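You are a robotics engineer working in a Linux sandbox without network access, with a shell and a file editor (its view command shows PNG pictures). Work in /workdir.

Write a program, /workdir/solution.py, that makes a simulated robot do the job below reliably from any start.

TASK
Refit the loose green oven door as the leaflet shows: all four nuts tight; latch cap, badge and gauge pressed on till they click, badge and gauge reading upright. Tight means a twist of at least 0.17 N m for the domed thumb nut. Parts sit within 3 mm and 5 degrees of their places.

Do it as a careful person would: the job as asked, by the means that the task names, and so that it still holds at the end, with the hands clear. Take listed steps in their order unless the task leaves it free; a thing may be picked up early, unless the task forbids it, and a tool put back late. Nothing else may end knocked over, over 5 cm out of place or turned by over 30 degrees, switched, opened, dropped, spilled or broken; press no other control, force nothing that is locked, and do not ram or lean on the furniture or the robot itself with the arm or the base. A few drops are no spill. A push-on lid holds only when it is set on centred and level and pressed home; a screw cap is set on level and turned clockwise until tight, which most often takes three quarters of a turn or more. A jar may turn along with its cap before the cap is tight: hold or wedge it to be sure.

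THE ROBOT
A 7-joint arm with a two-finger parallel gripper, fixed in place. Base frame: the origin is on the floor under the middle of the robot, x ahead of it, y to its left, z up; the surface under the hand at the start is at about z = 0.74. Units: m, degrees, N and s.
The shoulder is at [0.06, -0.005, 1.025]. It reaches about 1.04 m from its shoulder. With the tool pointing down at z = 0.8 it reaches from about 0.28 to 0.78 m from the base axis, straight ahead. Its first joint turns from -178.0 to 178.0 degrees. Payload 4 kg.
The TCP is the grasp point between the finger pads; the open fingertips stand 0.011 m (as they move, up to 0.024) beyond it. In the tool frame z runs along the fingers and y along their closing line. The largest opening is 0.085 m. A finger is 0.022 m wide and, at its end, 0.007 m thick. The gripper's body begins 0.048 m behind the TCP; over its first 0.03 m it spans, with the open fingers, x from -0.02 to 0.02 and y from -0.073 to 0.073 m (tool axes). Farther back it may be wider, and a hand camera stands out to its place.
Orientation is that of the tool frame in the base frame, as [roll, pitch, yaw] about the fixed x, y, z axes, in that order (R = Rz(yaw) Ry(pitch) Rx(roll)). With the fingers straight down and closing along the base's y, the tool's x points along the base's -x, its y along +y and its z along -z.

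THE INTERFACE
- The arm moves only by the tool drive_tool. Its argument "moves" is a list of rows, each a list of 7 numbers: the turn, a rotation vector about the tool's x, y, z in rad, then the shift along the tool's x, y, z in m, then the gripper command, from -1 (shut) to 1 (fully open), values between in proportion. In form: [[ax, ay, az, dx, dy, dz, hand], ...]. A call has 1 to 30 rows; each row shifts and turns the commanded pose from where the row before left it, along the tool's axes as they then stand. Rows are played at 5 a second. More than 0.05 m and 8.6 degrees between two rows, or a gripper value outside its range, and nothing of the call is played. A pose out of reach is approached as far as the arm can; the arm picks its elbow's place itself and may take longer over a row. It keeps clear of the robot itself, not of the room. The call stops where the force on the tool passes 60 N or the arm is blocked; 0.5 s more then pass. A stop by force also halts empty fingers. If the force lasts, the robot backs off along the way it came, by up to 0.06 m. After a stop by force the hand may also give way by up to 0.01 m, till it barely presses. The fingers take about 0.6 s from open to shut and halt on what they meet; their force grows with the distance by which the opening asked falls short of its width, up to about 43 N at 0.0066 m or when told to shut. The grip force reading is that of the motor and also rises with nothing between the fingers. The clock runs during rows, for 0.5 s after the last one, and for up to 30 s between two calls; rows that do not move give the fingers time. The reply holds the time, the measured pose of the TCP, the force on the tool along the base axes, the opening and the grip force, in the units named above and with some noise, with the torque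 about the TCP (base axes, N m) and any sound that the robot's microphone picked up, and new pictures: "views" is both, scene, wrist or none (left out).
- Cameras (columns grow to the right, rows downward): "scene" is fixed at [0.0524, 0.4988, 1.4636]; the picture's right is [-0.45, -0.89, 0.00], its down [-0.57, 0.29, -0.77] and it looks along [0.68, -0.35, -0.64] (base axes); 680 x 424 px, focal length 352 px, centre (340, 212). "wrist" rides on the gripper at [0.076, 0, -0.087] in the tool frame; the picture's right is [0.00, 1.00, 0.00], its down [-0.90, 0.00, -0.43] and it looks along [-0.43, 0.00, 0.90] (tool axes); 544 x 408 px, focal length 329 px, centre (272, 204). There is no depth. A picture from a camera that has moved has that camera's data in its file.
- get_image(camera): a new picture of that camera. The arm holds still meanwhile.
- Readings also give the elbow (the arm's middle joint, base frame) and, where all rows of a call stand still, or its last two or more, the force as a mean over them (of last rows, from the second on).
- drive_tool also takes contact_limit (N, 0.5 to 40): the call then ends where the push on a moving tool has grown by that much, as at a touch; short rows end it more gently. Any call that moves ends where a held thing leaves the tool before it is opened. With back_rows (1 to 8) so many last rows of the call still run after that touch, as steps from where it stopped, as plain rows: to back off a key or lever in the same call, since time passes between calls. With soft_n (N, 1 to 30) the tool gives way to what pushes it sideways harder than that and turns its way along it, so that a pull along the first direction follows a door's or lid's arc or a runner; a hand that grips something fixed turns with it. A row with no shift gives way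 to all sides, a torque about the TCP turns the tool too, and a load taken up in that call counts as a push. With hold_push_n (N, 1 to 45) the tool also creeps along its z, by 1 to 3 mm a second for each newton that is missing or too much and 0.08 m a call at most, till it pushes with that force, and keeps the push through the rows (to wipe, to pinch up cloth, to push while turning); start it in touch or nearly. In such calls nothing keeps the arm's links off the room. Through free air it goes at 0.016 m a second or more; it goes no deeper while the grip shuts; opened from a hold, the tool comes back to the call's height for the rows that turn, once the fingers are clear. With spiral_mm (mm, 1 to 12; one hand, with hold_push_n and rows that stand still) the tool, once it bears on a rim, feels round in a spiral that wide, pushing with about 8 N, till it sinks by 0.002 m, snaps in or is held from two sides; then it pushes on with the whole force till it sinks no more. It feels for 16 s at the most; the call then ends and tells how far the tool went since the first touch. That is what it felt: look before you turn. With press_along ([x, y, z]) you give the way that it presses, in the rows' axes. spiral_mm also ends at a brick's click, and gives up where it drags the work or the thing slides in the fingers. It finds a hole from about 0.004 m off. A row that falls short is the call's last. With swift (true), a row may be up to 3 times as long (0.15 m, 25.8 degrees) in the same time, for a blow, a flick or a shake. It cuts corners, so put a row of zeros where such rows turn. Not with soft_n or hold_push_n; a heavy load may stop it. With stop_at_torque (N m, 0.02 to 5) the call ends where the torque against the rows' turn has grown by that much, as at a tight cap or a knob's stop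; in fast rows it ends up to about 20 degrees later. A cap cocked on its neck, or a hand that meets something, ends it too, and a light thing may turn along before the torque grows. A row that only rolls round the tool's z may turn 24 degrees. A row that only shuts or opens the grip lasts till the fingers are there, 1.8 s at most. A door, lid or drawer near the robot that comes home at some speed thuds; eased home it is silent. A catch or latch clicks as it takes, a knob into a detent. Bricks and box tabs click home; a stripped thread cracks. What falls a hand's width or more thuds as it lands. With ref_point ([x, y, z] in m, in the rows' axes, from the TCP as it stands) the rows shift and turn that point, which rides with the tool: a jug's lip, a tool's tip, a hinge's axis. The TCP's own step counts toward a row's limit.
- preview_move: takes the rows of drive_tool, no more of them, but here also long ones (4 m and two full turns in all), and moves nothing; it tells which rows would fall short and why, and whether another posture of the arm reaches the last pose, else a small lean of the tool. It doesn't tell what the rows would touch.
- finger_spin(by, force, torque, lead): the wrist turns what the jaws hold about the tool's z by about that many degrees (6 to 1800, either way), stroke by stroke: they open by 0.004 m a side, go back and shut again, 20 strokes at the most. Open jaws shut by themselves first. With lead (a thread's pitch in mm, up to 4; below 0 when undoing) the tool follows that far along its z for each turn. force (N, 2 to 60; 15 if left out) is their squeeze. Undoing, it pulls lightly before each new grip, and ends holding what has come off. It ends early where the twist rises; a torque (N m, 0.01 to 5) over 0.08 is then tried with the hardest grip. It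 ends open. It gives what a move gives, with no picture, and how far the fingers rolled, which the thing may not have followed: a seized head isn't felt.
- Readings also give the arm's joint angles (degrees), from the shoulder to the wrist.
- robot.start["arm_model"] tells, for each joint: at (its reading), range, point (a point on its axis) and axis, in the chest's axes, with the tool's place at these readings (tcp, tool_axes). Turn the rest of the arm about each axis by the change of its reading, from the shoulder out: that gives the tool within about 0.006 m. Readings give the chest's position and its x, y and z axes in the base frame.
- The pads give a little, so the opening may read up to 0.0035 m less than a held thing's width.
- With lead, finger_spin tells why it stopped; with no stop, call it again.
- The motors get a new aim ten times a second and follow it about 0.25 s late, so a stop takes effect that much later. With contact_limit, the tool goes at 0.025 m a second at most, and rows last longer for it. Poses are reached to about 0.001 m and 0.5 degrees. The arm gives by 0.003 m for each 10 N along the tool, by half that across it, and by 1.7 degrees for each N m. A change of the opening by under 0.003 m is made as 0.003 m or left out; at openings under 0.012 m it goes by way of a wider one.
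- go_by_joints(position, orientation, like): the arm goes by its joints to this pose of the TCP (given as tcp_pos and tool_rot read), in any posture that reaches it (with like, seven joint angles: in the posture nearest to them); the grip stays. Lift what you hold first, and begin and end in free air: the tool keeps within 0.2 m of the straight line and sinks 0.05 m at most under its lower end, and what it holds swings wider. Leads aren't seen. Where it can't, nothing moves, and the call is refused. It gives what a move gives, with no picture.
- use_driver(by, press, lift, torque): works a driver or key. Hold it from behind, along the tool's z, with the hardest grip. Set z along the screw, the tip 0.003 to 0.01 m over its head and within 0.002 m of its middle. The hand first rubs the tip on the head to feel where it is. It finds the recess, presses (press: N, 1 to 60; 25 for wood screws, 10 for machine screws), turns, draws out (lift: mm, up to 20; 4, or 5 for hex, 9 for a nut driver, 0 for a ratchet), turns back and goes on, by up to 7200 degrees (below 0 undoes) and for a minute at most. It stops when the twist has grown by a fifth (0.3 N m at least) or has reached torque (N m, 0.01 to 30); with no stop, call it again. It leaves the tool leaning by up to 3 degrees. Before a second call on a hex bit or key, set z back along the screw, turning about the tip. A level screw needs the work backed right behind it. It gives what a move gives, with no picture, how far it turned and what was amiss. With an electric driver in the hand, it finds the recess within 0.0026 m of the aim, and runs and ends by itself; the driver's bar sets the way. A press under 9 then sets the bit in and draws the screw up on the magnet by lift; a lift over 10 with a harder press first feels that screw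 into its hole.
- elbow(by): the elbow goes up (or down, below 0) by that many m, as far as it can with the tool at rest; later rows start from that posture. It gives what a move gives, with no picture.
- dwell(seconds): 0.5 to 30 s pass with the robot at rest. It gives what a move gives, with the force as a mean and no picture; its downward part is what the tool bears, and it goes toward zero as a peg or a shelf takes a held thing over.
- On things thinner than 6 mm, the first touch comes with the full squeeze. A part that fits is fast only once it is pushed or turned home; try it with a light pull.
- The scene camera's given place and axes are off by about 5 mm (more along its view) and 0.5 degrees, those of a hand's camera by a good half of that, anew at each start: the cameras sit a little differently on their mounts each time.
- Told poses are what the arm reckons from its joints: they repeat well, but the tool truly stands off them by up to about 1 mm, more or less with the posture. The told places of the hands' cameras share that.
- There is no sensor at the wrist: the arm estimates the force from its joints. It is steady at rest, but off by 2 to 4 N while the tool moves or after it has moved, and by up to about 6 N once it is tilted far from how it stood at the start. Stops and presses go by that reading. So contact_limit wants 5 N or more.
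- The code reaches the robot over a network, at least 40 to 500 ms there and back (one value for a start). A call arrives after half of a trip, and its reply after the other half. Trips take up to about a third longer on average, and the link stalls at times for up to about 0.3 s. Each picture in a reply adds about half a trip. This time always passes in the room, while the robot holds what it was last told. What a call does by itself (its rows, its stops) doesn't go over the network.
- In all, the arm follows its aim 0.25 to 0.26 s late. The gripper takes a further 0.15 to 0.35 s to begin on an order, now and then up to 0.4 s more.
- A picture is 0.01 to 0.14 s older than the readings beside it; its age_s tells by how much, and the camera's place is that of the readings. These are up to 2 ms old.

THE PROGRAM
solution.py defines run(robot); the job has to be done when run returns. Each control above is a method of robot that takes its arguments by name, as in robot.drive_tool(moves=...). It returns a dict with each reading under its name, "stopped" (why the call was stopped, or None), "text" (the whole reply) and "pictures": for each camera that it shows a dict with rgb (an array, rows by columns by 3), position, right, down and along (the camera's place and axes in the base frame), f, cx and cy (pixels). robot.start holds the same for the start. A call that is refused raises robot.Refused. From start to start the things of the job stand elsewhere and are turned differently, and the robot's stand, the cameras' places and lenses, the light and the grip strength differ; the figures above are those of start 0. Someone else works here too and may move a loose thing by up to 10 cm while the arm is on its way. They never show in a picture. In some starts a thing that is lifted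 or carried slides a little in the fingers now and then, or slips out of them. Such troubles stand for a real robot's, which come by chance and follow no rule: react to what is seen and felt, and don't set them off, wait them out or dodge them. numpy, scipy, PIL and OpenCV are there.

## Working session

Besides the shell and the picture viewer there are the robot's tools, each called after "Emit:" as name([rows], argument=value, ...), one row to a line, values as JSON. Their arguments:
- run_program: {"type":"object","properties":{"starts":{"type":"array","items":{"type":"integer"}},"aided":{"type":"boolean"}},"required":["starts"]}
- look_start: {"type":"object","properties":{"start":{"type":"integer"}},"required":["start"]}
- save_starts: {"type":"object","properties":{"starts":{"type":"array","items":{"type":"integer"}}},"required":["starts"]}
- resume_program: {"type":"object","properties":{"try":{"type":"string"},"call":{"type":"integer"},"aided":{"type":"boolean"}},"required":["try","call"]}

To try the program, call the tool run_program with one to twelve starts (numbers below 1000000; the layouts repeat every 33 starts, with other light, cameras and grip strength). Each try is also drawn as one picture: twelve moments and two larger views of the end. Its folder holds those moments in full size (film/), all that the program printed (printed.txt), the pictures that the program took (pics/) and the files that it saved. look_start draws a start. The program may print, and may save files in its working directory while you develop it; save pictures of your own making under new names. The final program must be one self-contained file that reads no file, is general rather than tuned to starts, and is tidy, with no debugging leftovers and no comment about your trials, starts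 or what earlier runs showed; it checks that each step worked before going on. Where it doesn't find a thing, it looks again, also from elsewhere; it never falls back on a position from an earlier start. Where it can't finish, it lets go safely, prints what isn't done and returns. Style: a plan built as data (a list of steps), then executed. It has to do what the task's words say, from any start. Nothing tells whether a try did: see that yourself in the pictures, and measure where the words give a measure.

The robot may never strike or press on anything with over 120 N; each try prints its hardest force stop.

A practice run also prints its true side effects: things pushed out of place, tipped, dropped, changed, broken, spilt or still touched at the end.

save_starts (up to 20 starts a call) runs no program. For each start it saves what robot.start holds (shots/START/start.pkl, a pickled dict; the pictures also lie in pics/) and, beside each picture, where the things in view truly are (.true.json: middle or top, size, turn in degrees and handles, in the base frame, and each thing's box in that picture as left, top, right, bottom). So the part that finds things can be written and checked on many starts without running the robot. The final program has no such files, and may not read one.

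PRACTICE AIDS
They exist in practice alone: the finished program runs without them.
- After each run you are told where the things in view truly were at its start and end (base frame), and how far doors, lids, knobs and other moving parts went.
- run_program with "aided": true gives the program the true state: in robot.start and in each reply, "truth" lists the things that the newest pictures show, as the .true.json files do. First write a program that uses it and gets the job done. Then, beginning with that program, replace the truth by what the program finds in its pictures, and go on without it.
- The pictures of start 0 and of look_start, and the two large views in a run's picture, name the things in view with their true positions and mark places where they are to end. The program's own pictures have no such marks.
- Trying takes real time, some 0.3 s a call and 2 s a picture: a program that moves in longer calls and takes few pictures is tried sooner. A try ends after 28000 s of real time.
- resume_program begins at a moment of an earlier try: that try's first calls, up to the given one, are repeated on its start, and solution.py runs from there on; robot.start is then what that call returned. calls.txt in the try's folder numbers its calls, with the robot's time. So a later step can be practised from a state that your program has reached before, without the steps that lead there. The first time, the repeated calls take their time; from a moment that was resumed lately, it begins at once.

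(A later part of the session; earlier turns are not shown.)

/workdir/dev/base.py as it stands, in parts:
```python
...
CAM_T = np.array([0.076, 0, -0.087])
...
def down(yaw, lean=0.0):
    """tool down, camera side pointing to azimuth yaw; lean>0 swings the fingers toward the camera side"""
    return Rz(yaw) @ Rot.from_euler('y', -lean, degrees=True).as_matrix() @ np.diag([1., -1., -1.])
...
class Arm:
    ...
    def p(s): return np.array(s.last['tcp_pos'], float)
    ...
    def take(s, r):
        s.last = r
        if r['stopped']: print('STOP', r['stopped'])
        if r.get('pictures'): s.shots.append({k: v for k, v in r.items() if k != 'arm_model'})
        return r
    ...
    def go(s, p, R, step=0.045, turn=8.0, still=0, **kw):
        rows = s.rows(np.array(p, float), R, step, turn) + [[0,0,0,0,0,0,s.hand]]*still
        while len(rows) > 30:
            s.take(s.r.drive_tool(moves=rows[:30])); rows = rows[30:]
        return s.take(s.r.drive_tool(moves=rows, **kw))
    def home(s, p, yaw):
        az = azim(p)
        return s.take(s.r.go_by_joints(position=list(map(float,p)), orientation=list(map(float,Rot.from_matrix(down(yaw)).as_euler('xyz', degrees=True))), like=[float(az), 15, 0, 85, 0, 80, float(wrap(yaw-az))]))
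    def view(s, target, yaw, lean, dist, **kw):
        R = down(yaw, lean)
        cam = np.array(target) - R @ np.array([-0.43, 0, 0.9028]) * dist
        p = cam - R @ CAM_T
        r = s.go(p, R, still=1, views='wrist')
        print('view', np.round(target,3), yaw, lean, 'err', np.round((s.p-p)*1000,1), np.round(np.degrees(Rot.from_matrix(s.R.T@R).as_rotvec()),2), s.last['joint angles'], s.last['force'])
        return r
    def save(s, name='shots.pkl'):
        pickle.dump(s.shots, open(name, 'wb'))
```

```bash
cd /workdir; ls runs; cat runs/*start8/printed.txt | cut -c1-600; ls runs/*start8
```

```text
002_start1
004_start1
005_start8
t: 8.5
tcp_pos: [0.4252, 0.0702, 1.0799]
tool_rot: [-179.9, -0.1, 0.1]
force: [0.1, 1.3, 0.4]
ft_torque: [-0.14, 0.24, 0.33]
grip_width: 0.0851
grip_force: 0.1
joint angles: [9.3, 8.4, -1.6, 91.0, 0.2, 80.4, -10.8]
elbow: [0.121, 0.0051, 1.441]
chest position: [0.0001, -0.0001, 1.0248]
chest axes: [[1.0, 0.0, 0.0], [0.0, 1.0, 0.0], [0.0, 0.0, 1.0]]
t: 9.8
tcp_pos: [0.4252, 0.0702, 1.0799]
tool_rot: [-179.9, -0.1, 0.1]
force: [0.2, 1.2, 0.4]
mean force: [0.12, 1.23, 0.4]
ft_torque: [-0.15, 0.26, 0.34]
grip_width: 0.0851
grip_force: 0.0
joint angles: [9.3, 8.4, -1.6, 91.0, 0.2, 80.5, -10.8]
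elbow: [0.1221, 0.005, 1.4411]
joints allow a turn about the tool's z of: [170.0, -190.0]
chest position: [0.0001, -0.0001, 1.0248]
chest axes: [[1.0, 0.0, 0.0], [0.0, 1.0, 0.0], [0.0, 0.0, 1.0]]
t: 10.9
tcp_pos: [0.4252, 0.0702, 1.08]
tool_rot: [-179.9, -0.1, 0.1]
force: [0.2, 1.3, 0.4]
mean force: [0.13, 1.24, 0.39]
ft_torque: [-0.14, 0.24, 0.35]
grip_width: 0.0851
grip_force: 0.1
joint angles: [9.3, 8.4, -1.6, 91.0, 0.2, 80.5, -10.8]
elbow: [0.1221, 0.005, 1.4411]
joints allow a turn about the tool's z of: [170.0, -190.0]
chest position: [0.0001, -0.0001, 1.0248]
chest axes: [[1.0, 0.0, 0.0], [0.0, 1.0, 0.0], [0.0, 0.0, 1.0]]
t: 12.1
tcp_pos: [0.4252, 0.0702, 1.08]
tool_rot: [-179.9, -0.1, 0.1]
force: [0.1, 1.2, 0.4]
mean force: [0.11, 1.25, 0.37]
ft_torque: [-0.15, 0.22, 0.35]
grip_width: 0.0851
grip_force: 0.1
joint angles: [9.3, 8.4, -1.6, 91.0, 0.2, 80.5, -10.8]
elbow: [0.1221, 0.005, 1.4411]
joints allow a turn about the tool's z of: [170.0, -190.0]
chest position: [0.0001, -0.0001, 1.0248]
chest axes: [[1.0, 0.0, 0.0], [0.0, 1.0, 0.0], [0.0, 0.0, 1.0]]
[0.4252, 0.0702, 1.08]
[0.4259, 0.0695, 1.0798]
[0.4267, 0.0704, 1.08]
{'stopped': None, 'text': 'would fall short: row 1 (row 1: joint 6 at its end (1 is at the shoulder); short by 0.233 m and 0.0 degrees; no clear posture reaches the last pose from here)', 'would fall short': 'row 1 (row 1: joint 6 at its end (1 is at the shoulder); short by 0.233 m and 0.0 degrees; no clear posture reaches the last pose from here)', 'truth': [{'name': 'hinge strap', 'centre': [0.33, -0.236, 0.751], 'size': [0.138, 0.03, 0.022], 'yaw': -43.0, 'tilt': 0, 'foot_top_z': [0.74, 0.762]}, {'name': 'hinge strap', 'centre': [0.446, -0.245, 0.751], 'size': [0.138, 0.03, 0.022], 'yaw': 8
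{'stopped': None, 'text': 'every row is in reach', 'every row is in reach': '', 'truth': [{'name': 'hinge strap', 'centre': [0.33, -0.236, 0.751], 'size': [0.138, 0.03, 0.022], 'yaw': -43.0, 'tilt': 0, 'foot_top_z': [0.74, 0.762]}, {'name': 'hinge strap', 'centre': [0.446, -0.245, 0.751], 'size': [0.138, 0.03, 0.022], 'yaw': 89.0, 'tilt': 0, 'foot_top_z': [0.74, 0.762]}, {'name': 'handle pillar', 'centre': [0.297, 0.129, 0.753], 'size': [0.02, 0.019, 0.026], 'yaw': 177.0, 'tilt': 0, 'foot_top_z': [0.74, 0.766]}, {'name': 'handle pillar', 'centre': [0.408, 0.363, 0.753], 'size': [0.02, 0.019, 0
view [0.455 0.07  0.77 ] 0 20 err [-0.4 -0.2  0.2] [ 0.27 -0.    0.09] [10.6, -1.2, -3.0, 104.9, 5.7, 57.1, -15.9] [-2.6, -0.4, 1.3]
view [0.455 0.07  0.77 ] 90 20 err [ 0.6 -0.1 -0.3] [ 0.17 -0.2   0.09] [-6.3, 12.2, -0.6, 89.9, -20.3, 80.5, 99.6] [-1.4, 0.9, 0.0]
view [0.455 0.07  0.77 ] -90 20 err [-0.7 -0.2  0.4] [ 0.13 -0.1   0.19] [38.2, 17.3, 19.7, 83.6, 13.2, 87.0, -110.3] [-1.0, -0.4, 0.1]
view [ 0.4  -0.03  0.78] -120 0 err [-0.6 -0.3 -0.2] [ 0.  -0.2 -0.5] [12.3, 21.3, 23.1, 122.5, -12.9, 38.6, -100.9] [-1.7, 0.3, 1.2]
view [ 0.4  -0.03  0.78] -60 0 err [ 0.2  0.4 -0.1] [0.1 0.2 0.4] [-0.2, 21.0, 7.1, 121.2, -4.4, 38.2, -49.3] [-1.5, -0.6, 0.3]
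view [ 0.4  -0.03  0.78] 0 0 err [-0.3 -0.5 -0. ] [ 0.   0.  -0.4] [-11.5, 21.5, -8.0, 120.7, 4.7, 38.1, -0.1] [-1.1, 0.2, -0.2]
view [ 0.4  -0.03  0.78] 60 0 err [0.2 0.1 0.2] [ 0.1 -0.1  0.2] [-23.3, 23.0, -24.0, 120.7, 14.6, 38.8, 49.8] [-0.2, 0.3, 0.6]
view [ 0.4  -0.03  0.78] 120 0 err [-0.1  0.5  0.2] [ 0.1 -0.1  0.1] [-35.4, 26.4, -40.5, 120.9, 25.6, 41.2, 98.3] [0.6, 0.3, 1.1]
view [0.395 0.07  0.78 ] -120 0 err [ 0.5 -0.1  0.1] [-0.   0.1 -0. ] [28.1, 21.2, 21.9, 122.4, -12.7, 38.5, -117.5] [0.0, -1.6, 0.1]
view [0.395 0.07  0.78 ] -60 0 err [-0.5  0.2  0.1] [ 0.1 -0.2 -0.2] [16.5, 20.9, 6.8, 121.4, -3.5, 38.0, -67.6] [-1.5, -0.7, 0.2]
view [0.395 0.07  0.78 ] 0 0 err [ 0.3 -0.1 -0.2] [-0.1  0.3  0.2] [4.2, 21.8, -9.1, 120.2, 5.1, 38.6, -16.4] [0.2, -0.4, 0.3]
view [0.395 0.07  0.78 ] 60 0 err [ 0.1  0.  -0.3] [ 0.   0.  -0.3] [-6.9, 23.4, -24.6, 120.4, 15.2, 39.1, 31.9] [0.2, -2.1, 0.8]
view [0.395 0.07  0.78 ] 120 0 err [-0.   0.  -0.2] [0.4 0.1 0.2] [-20.0, 27.2, -42.9, 120.9, 27.9, 41.6, 79.2] [-0.2, -0.6, 0.3]
view [0.415 0.195 0.795] -120 0 err [-0.4  0.6  0.2] [ 0.1  0.1 -0.2] [44.5, 25.8, 22.1, 110.2, -13.3, 46.5, -135.4] [-1.1, -1.9, 0.2]
view [0.415 0.195 0.795] -60 0 err [-0.1 -0.4  0.2] [ 0.2 -0.3  0.1] [33.2, 25.4, 6.8, 109.0, -3.7, 46.0, -84.4] [-0.9, -0.6, 0.5]
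view [0.415 0.195 0.795] 0 0 err [ 0.4 -0.2  0.7] [-0.1  0.1  0.1] [20.6, 26.3, -10.5, 108.1, 6.2, 46.1, -34.2] [-1.3, -0.5, 0.4]
view [0.415 0.195 0.795] 60 0 err [ 0.2  0.2 -0. ] [ 0.1 -0.   0. ] [10.5, 28.5, -25.9, 107.7, 16.6, 47.4, 15.0] [-1.4, -0.9, 1.5]
view [0.415 0.195 0.795] 120 0 err [-0.2  0.2 -0.8] [ 0.3 -0.   0. ] [0.0, 32.1, -41.9, 108.3, 27.7, 49.8, 64.1] [0.2, -0.6, 0.7]
view [0.495 0.185 0.795] -120 0 err [-0.3  0.5 -0.4] [ 0.4 -0.3  0.3] [37.8, 33.5, 23.2, 96.6, -15.9, 53.7, -128.2] [-0.4, -0.3, 1.2]
view [0.495 0.185 0.795] -60 0 err [ 0.  -0.4 -0.1] [-0.  -0.  -0.3] [26.6, 32.5, 6.3, 95.9, -4.3, 51.8, -78.9] [0.3, -0.3, -0.2]
view [0.495 0.185 0.795] 0 0 err [0.1 0.4 0.6] [ 0.1 -0.   0.1] [16.7, 33.4, -9.3, 94.8, 6.6, 52.3, -28.4] [-1.9, -0.2, 0.1]
view [0.495 0.185 0.795] 60 0 err [ 0.4  0.  -0. ] [ 0.1 -0.1 -0. ] [7.2, 35.5, -24.9, 94.6, 17.7, 53.7, 21.5] [0.2, -0.3, 0.1]
view [0.495 0.185 0.795] 120 0 err [-0.6 -0.7 -0.7] [ 0.2 -0.1 -0.1] [-2.5, 39.5, -41.6, 95.3, 30.2, 56.8, 70.5] [-0.6, -1.0, 0.6]
view [0.545 0.04  0.78 ] -120 0 err [ 0.1 -0.1 -0.1] [-0.1 -0.1  0. ] [19.1, 36.2, 23.1, 95.0, -16.8, 52.3, -109.7] [-1.1, 0.6, -0.1]
view [0.545 0.04  0.78 ] -70 0 err [-0.1  1.2 -0.7] [-0.  0.  0.] [10.6, 35.5, 9.8, 94.0, -7.4, 51.1, -67.9] [-0.2, -0.1, 0.6]
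view [0.545 0.04  0.78 ] 70 0 err [ 0.4 -0.8 -0.5] [-0.1  0.3 -0.1] [-12.5, 39.2, -28.2, 92.6, 21.9, 54.0, 46.5] [-0.6, 0.3, -0.3]
view [0.545 0.04  0.78 ] 120 0 err [-0.7  0.5  0.4] [ 0.1 -0.1  0.2] [-20.0, 42.2, -41.2, 93.4, 31.8, 56.6, 88.4] [-0.3, -0.3, 0.0]
view [ 0.55 -0.04  0.78] -120 0 err [-0.2 -0.3  0.2] [0.1 0.3 0.1] [9.3, 36.6, 23.1, 94.0, -17.5, 52.9, -99.5] [-0.4, -0.2, 0.9]
view [ 0.55 -0.04  0.78] -70 0 err [ 0.6 -0.6 -0.1] [ 0.1  0.  -0.2] [1.4, 36.2, 10.3, 92.6, -7.6, 52.0, -58.4] [0.0, 0.1, 0.2]
view [ 0.55 -0.04  0.78] 70 0 err [-0.4  0.9 -0.5] [0.1 0.1 0.3] [-21.4, 39.3, -27.8, 92.1, 21.6, 53.9, 56.4] [-0.3, -0.5, 0.3]
view [ 0.55 -0.04  0.78] 120 0 err [ 0.3 -0.6  0.2] [ 0.  -0.1 -0.1] [-28.8, 42.6, -40.5, 92.1, 31.4, 57.2, 98.2] [-0.2, -0.9, 0.2]
calls.txt
film
film.png
pics
printed.txt
shots.pkl
solution.py
```

```bash
cd /workdir; cat > dev/util.py <<'E'
import pickle, numpy as np, cv2, glob
def load(p):
    return pickle.load(open(glob.glob(f'/workdir/runs/{p}*/shots.pkl')[0],'rb'))
def sheet(ims, name, cols=3, scale=1.0, labels=None, gamma=1.0):
    out=[]
    for i,im in enumerate(ims):
        im=np.ascontiguousarray(im[...,::-1]) if im.ndim==3 else cv2.cvtColor(im,cv2.COLOR_GRAY2BGR)
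        if gamma!=1: im=(255*(im/255.)**gamma).astype(np.uint8)
        if scale!=1: im=cv2.resize(im,None,fx=scale,fy=scale,interpolation=cv2.INTER_CUBIC if scale>1 else cv2.INTER_AREA)
        cv2.putText(im,str(labels[i] if labels is not None else i),(3,14),0,0.5,(0,255,255),1)
        out.append(im)
    h=max(i.shape[0] for i in out); w=max(i.shape[1] for i in out)
    out=[cv2.copyMakeBorder(i,0,h-i.shape[0],0,w-i.shape[1],0) for i in out]
    while len(out)%cols: out.append(np.zeros_like(out[0]))
    cv2.imwrite(f'/workdir/tmp/{name}.png',np.vstack([np.hstack(out[i:i+cols]) for i in range(0,len(out),cols)]))
E
cd dev; python3 - <<'E'
from util import *
S=load('005')
print(len(S), S[0].keys())
idx=[0,1,2,3,5,7,10,13,15,17,18,20,22,23,25,28]
sheet([S[i]['pictures']['wrist']['rgb'] for i in idx[:12]],'a',3,labels=idx)
print([round(s['t'],1) for s in S])
E
```

```text
31 dict_keys(['stopped', 'text', 't', 'tcp_pos', 'tool_rot', 'force', 'ft_torque', 'grip_width', 'grip_force', 'joint angles', 'elbow', "joints allow a turn about the tool's z of", 'chest position', 'chest axes', 'truth', 'pictures'])
[17.5, 21.0, 26.9, 29.3, 32.0, 34.8, 37.6, 40.3, 48.6, 51.4, 54.3, 57.0, 59.7, 67.8, 70.6, 73.3, 76.1, 78.9, 87.0, 89.8, 92.6, 95.4, 98.1, 106.2, 108.7, 113.5, 116.0, 124.2, 126.7, 131.6, 134.2]
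```

View /workdir/tmp/a.png

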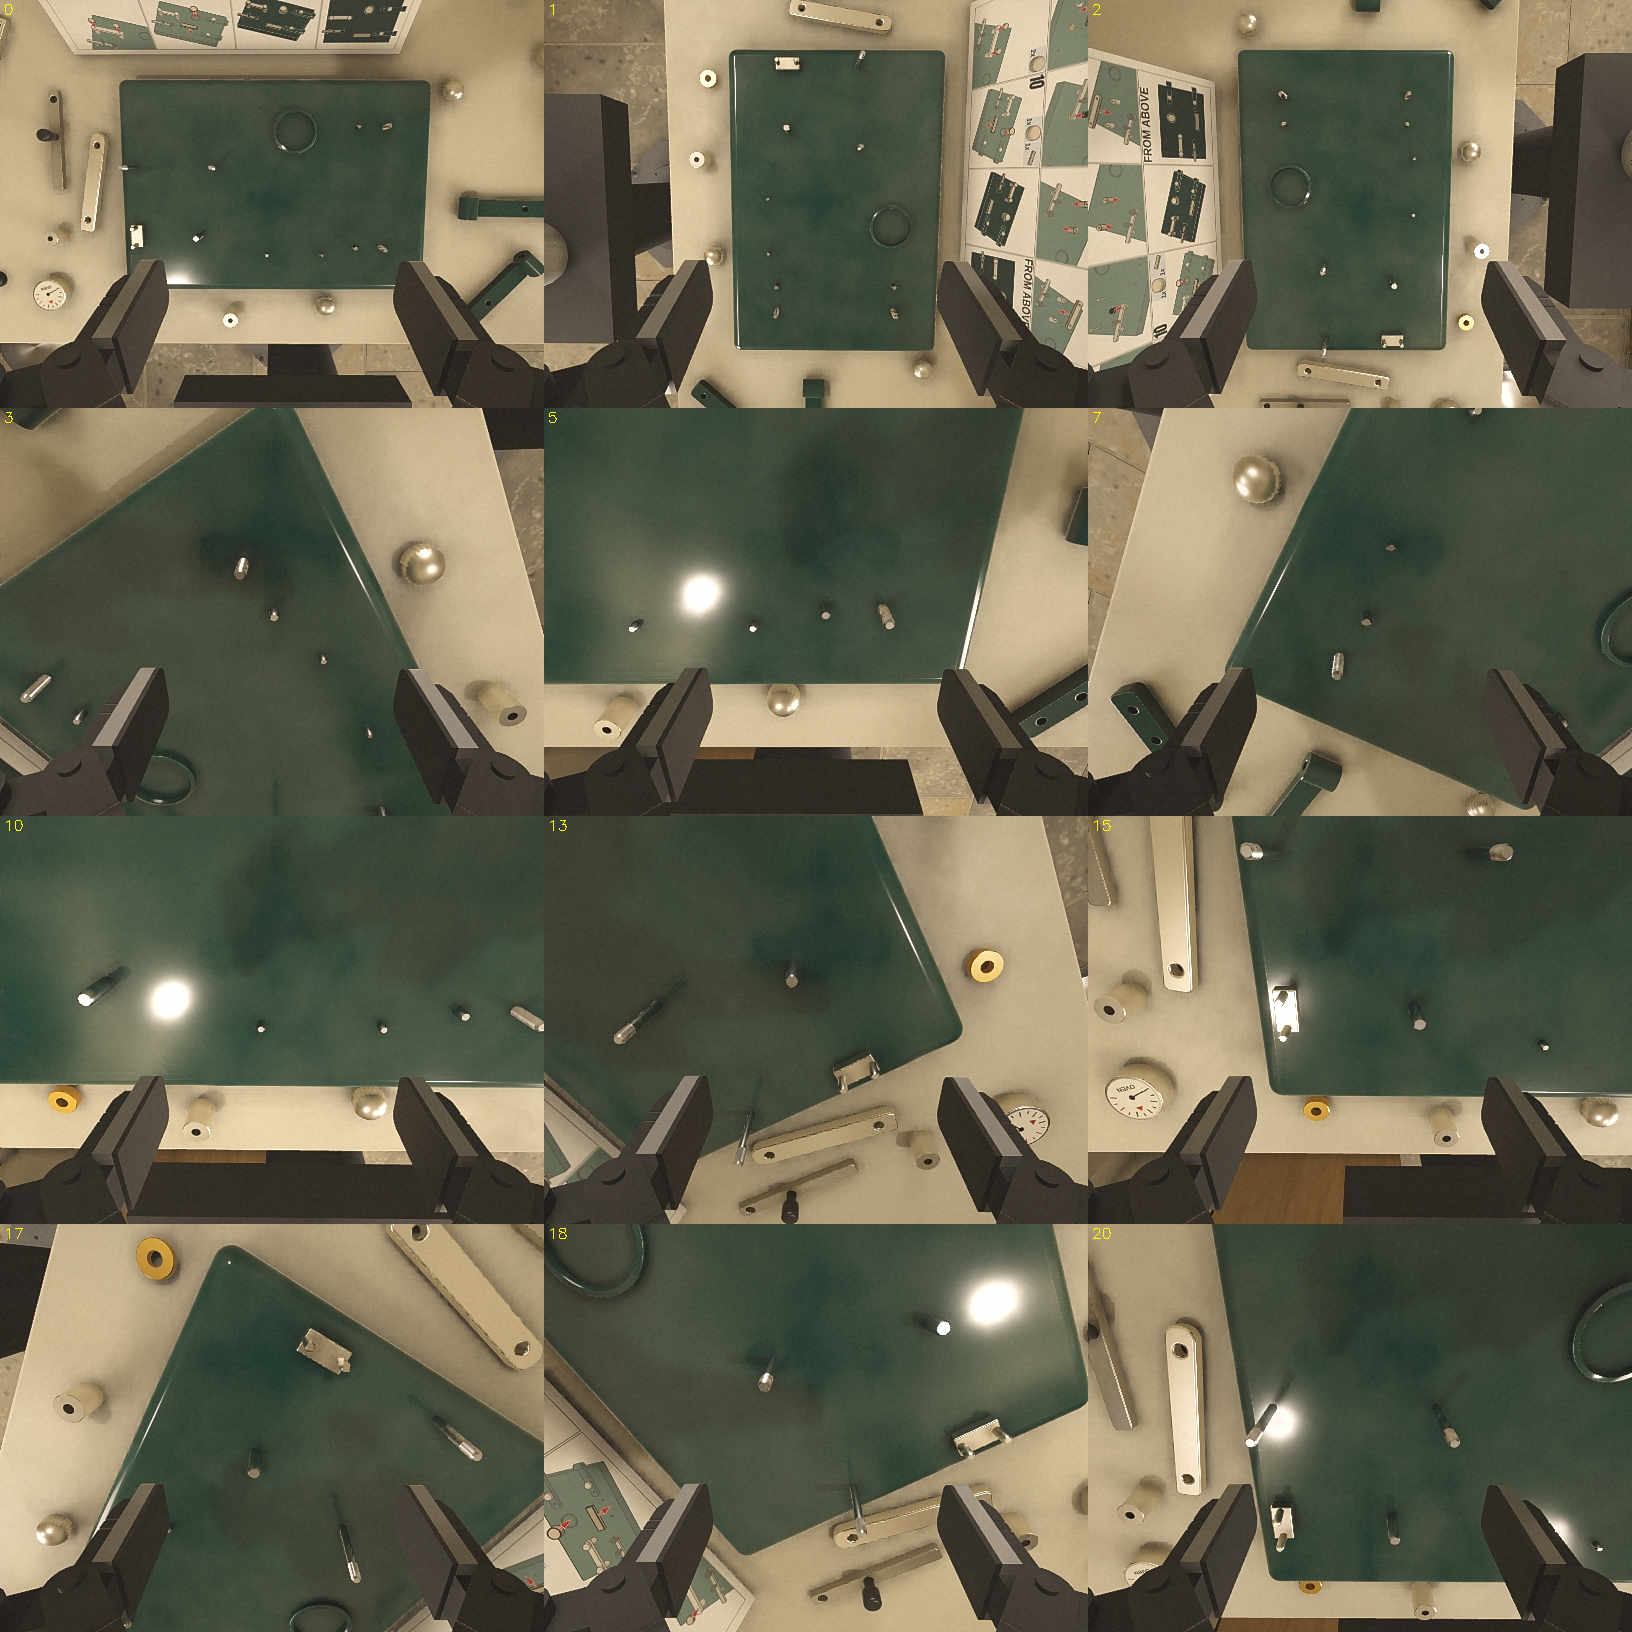

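```bash
cd /workdir; cat dev/base.py > solution.py; cat >> solution.py <<'E'

def run(robot):
    a = Arm(robot)
    T = {}
    for t in robot.start['truth']: T.setdefault(t['name'], []).append(t)
    c = np.array(T['loose oven door'][0]['centre']); c[2] = 0.77
    a.home([c[0]-0.05, c[1], 1.08], 0)
    def V(p, yaw, lean, d):
        a.go([*a.p[:2], 0.89], a.R)
        R = down(yaw, lean); q = np.array(p) - R @ np.array([-0.43, 0, 0.9028]) * d - R @ CAM_T
        a.go([*q[:2], 0.89], R)
        a.view(p, yaw, lean, d)
    def near(name, xy):
        return min((t['centre'] for t in T[name]), key=lambda q: np.hypot(q[0]-xy[0], q[1]-xy[1]))
    for name, xy, views in [
        ('hinge strap', (0.446,-0.245), [(0,25,0.165),(0,-25,0.19),(-90,-20,0.19),(90,0,0.19)]),
        ('domed thumb nut', (0.6,-0.162), [(-90,25,0.16),(-90,0,0.16),(-90,-25,0.18)]),
        ('handle pillar', (0.408,0.363), [(30,25,0.165),(30,0,0.17),(30,-25,0.19)]),
        ('latch bush', (0.3,0.235), [(90,25,0.17),(90,0,0.17),(120,-20,0.18)]),
        ('heat gauge', (0.3,0.3), [(16,25,0.165),(16,0,0.165),(106,-25,0.19)]),
        ('latch cap', (0.3,0.3), [(50,25,0.16),(50,0,0.16),(50,-25,0.18)]),
        ('latch bar', (0.3,0.3), [(90,25,0.175),(90,0,0.18),(90,-25,0.2),(0,0,0.19)]),
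        ('handle bar', (0.3,0.3), [(80,25,0.19),(80,0,0.19),(80,-25,0.21)]),
        ('name badge', (0.3,0.3), [(69,25,0.16),(69,0,0.16),(-100,0,0.17)]),
        ]:
        for v in views: V(near(name, xy), *v)
    for u,v,z,yaw in [(-0.06,0.15,0.785,90),(0.02,0.15,0.80,90),(-0.075,-0.1,0.78,-90),(0.07,-0.08,0.78,-90),(-0.06,0.15,0.785,140),(-0.075,-0.08,0.78,-150)]:
        V([c[0]+u,c[1]+v,z], yaw, -28, 0.2)
    a.go([*a.p[:2], 0.95], a.R)
    a.go([0.45,0.35,0.95], down(30))
    for h in (0.5,0.0,-0.4,-0.53,-0.7,-1):
        r = a.take(robot.drive_tool(moves=[[0,0,0,0,0,0,h]]*2, views='wrist'))
        print(h, r['grip_width'], r['grip_force'])
    a.save()
E
```

```text
(no output)
```

Emit:
run_program(starts=[8], aided=true)

```text
start 8: the program ran to its end; ended at 247 s after 115 calls; force stops 0; side effects: none; picture: runs/006_start8/film.png
truly, at the start (base frame, m): hinge strap middle [0.33, -0.236, 0.751], turned -43.0 degrees; hinge strap middle [0.446, -0.245, 0.751], turned 89.0 degrees; handle pillar middle [0.297, 0.129, 0.753], turned 177.0 degrees; handle pillar middle [0.408, 0.363, 0.753], turned -59.0 degrees; handle bar middle [0.48, 0.312, 0.745], turned -10.0 degrees; latch bush middle [0.309, 0.235, 0.744], turned -160.0 degrees; latch bar middle [0.536, 0.359, 0.757], turned -1.0 degrees; domed thumb nut middle [0.731, -0.243, 0.749], turned 159.0 degrees; domed thumb nut middle [0.644, -0.281, 0.749], turned -27.0 degrees; domed thumb nut middle [0.6, -0.162, 0.749], turned 162.0 degrees; domed thumb nut middle [0.31, -0.001, 0.749], turned 146.0 degrees; latch cap middle [0.346, 0.455, 0.747], turned 2.0 degrees; name badge middle [0.646, 0.443, 0.745], turned 159.0 degrees; heat gauge middle [0.329, 0.375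, 0.749], turned 106.0 degrees; loose oven door middle [0.475, 0.07, 0.78], turned -90.0 degrees; leaflet middle [0.743, 0.119, 0.873], turned -90.0 degrees
truly, at the end (base frame, m): hinge strap middle [0.33, -0.236, 0.751], turned -43.0 degrees; hinge strap middle [0.446, -0.245, 0.751], turned 89.0 degrees; handle pillar middle [0.297, 0.129, 0.753], turned 177.0 degrees; handle pillar middle [0.408, 0.363, 0.753], turned -59.0 degrees; handle bar middle [0.48, 0.312, 0.745], turned -10.0 degrees; latch bush middle [0.309, 0.235, 0.744], turned -160.0 degrees; latch bar middle [0.536, 0.359, 0.757], turned -1.0 degrees; domed thumb nut middle [0.731, -0.243, 0.749], turned 159.0 degrees; domed thumb nut middle [0.644, -0.281, 0.749], turned -27.0 degrees; domed thumb nut middle [0.6, -0.162, 0.749], turned 162.0 degrees; domed thumb nut middle [0.31, -0.001, 0.749], turned 146.0 degrees; latch cap middle [0.346, 0.455, 0.747], turned 2.0 degrees; name badge middle [0.646, 0.443, 0.745], turned 159.0 degrees; heat gauge middle [0.31, 0.31, 0.749], turned 104.0 degrees; loose oven door middle [0.475, 0.07, 0.78], turned -90.0 degrees; leaflet middle [0.743, 0.119, 0.873], turned -90.0 degrees
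, -0.5, -49.6] [-2.2, -0.8, 2.2]
view [0.346 0.455 0.747] 50 0 err [ 0.3 -0.5 -0. ] [0.  0.1 0.1] [45.2, 47.2, -21.7, 86.5, 20.5, 50.4, -23.7] [0.2, 0.1, 0.8]
view [0.346 0.455 0.747] 50 -25 err [ 0.1 -1.2 -0.7] [ 0.02  0.   -0.18] [51.8, 70.7, -16.4, 33.9, 11.2, 101.2, -11.3] [0.4, -1.6, -0.6]
view [0.536 0.359 0.757] 90 25 err [-0.2 -0.3 -0. ] [ 0.04  0.1  -0.09] [-0.1, 51.7, -39.5, 89.9, 12.7, 35.2, 56.1] [-0.8, 0.7, 0.3]
view [0.536 0.359 0.757] 90 0 err [-1.   0.2 -0.9] [0.2 0.1 0. ] [25.1, 52.8, -25.5, 68.8, 22.9, 63.0, 38.1] [-0.5, -0.8, 1.4]
view [0.536 0.359 0.757] 90 -25 err [ 0.1 -0.4 -0.4] [0.04 0.1  0.09] [46.4, 75.0, -14.6, 19.1, 30.2, 105.9, 40.7] [1.0, -2.3, 0.5]
view [0.536 0.359 0.757] 0 0 err [-0.7  0.4 -0.1] [ 0.  -0.   0.1] [31.8, 50.5, -10.2, 67.3, 8.8, 62.9, -42.2] [-0.2, -0.5, 2.1]
view [0.48  0.312 0.745] 80 25 err [ 0.   0.6 -0.5] [-0.27 -0.2  -0.27] [-6.8, 44.5, -42.3, 109.2, 19.5, 21.5, 39.7] [-0.9, -0.1, 1.8]
view [0.48  0.312 0.745] 80 0 err [-0.7 -0.2 -0.9] [-0.1  0.2  0.2] [19.7, 46.5, -30.3, 85.8, 26.6, 55.1, 22.6] [0.5, -0.3, 1.7]
view [0.48  0.312 0.745] 80 -25 err [-0.8 -0.1  0.2] [0.23 0.3  0.27] [40.2, 65.1, -23.2, 45.6, 31.7, 95.9, 21.9] [0.4, -0.7, -0.5]
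view [0.646 0.443 0.745] 69 25 err [-1.1  0.6  1.5] [0.1 0.  0. ] [13.1, 61.2, -34.7, 69.1, 22.8, 36.6, 26.5] [-0.6, 1.3, 2.6]
view [0.646 0.443 0.745] 69 0 err [-0.1 -0.2  1.4] [-0.2  0.   0.3] [35.8, 80.8, -17.5, 6.3, 17.2, 93.2, 31.6] [-0.9, -0.3, 0.6]
view [0.646 0.443 0.745] -100 0 err [-3.7 -4.3  9.6] [-0.71  0.11 34.6 ] [37.6, 80.7, 35.4, 1.2, -35.1, 97.6, -102.3] [-1.3, -0.3, 1.8]
view [0.415 0.22  0.785] 90 -28 err [-0.1 -0.7 -0.2] [ 0.05  0.2  -0.09] [57.4, 45.1, 13.8, 82.2, 9.9, 74.4, 39.7] [2.6, -1.7, 1.2]
view [0.495 0.22  0.8  ] 90 -28 err [-0.   0.2 -0.8] [-0.15 -0.2   0.09] [50.5, 50.5, 14.4, 67.1, 10.0, 81.8, 47.5] [1.1, -1.6, 0.2]
view [ 0.4  -0.03  0.78] -90 -28 err [ 0.   0.2 -0.3] [ 0.19 -0.3   0.18] [-3.5, 37.4, 44.4, 112.7, -46.7, 71.6, -15.2] [0.0, 0.1, 1.8]
view [ 0.545 -0.01   0.78 ] -90 -28 err [-0.2 -0.7 -0.3] [0.05 0.1  0.09] [0.0, 48.1, 41.2, 88.1, -52.9, 80.6, -32.2] [-1.2, 0.1, 1.5]
view [0.415 0.22  0.785] 140 -28 err [ 0.4 -0.8  0.1] [0.04 0.   0.26] [71.6, 30.9, 16.9, 113.2, 28.3, 44.1, 61.9] [-0.2, 0.1, 1.5]
view [ 0.4  -0.01  0.78] -150 -28 err [3.7 3.6 8. ] [-0.11 -0.73  3.82] [-82.5, 29.1, -68.7, 145.2, 52.2, 7.8, -176.2] [-0.3, 0.7, 2.0]
0.5 0.0644 0.1
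0.0 0.0425 0.1
-0.4 0.0252 0.1
-0.53 0.0203 0.0
-0.7 0.0124 0.0
-1 0.0 33.9
```

```bash
cd /workdir/dev; python3 - <<'E'
from util import *
S=load('006')
print(len(S))
def crop(i,w=300,h=200): 
    im=S[i]['pictures']['wrist']['rgb']; return im[204-h//2:204+h//2,272-w//2:272+w//2]
sheet([crop(i,320,200) for i in [0,1,2,3,19,20,21,22,23,24,25,26]],'a',3,scale=2,labels=[0,1,2,3,19,20,21,22,23,24,25,26])
sheet([crop(i,120,120) for i in range(4,19)],'b',5,scale=3,labels=range(4,19))
sheet([S[i]['pictures']['wrist']['rgb'] for i in range(27,39)],'c',3,labels=range(27,39))
E
```

```text
41
```

View /workdir/tmp/a.png

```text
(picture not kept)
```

View /workdir/tmp/b.png

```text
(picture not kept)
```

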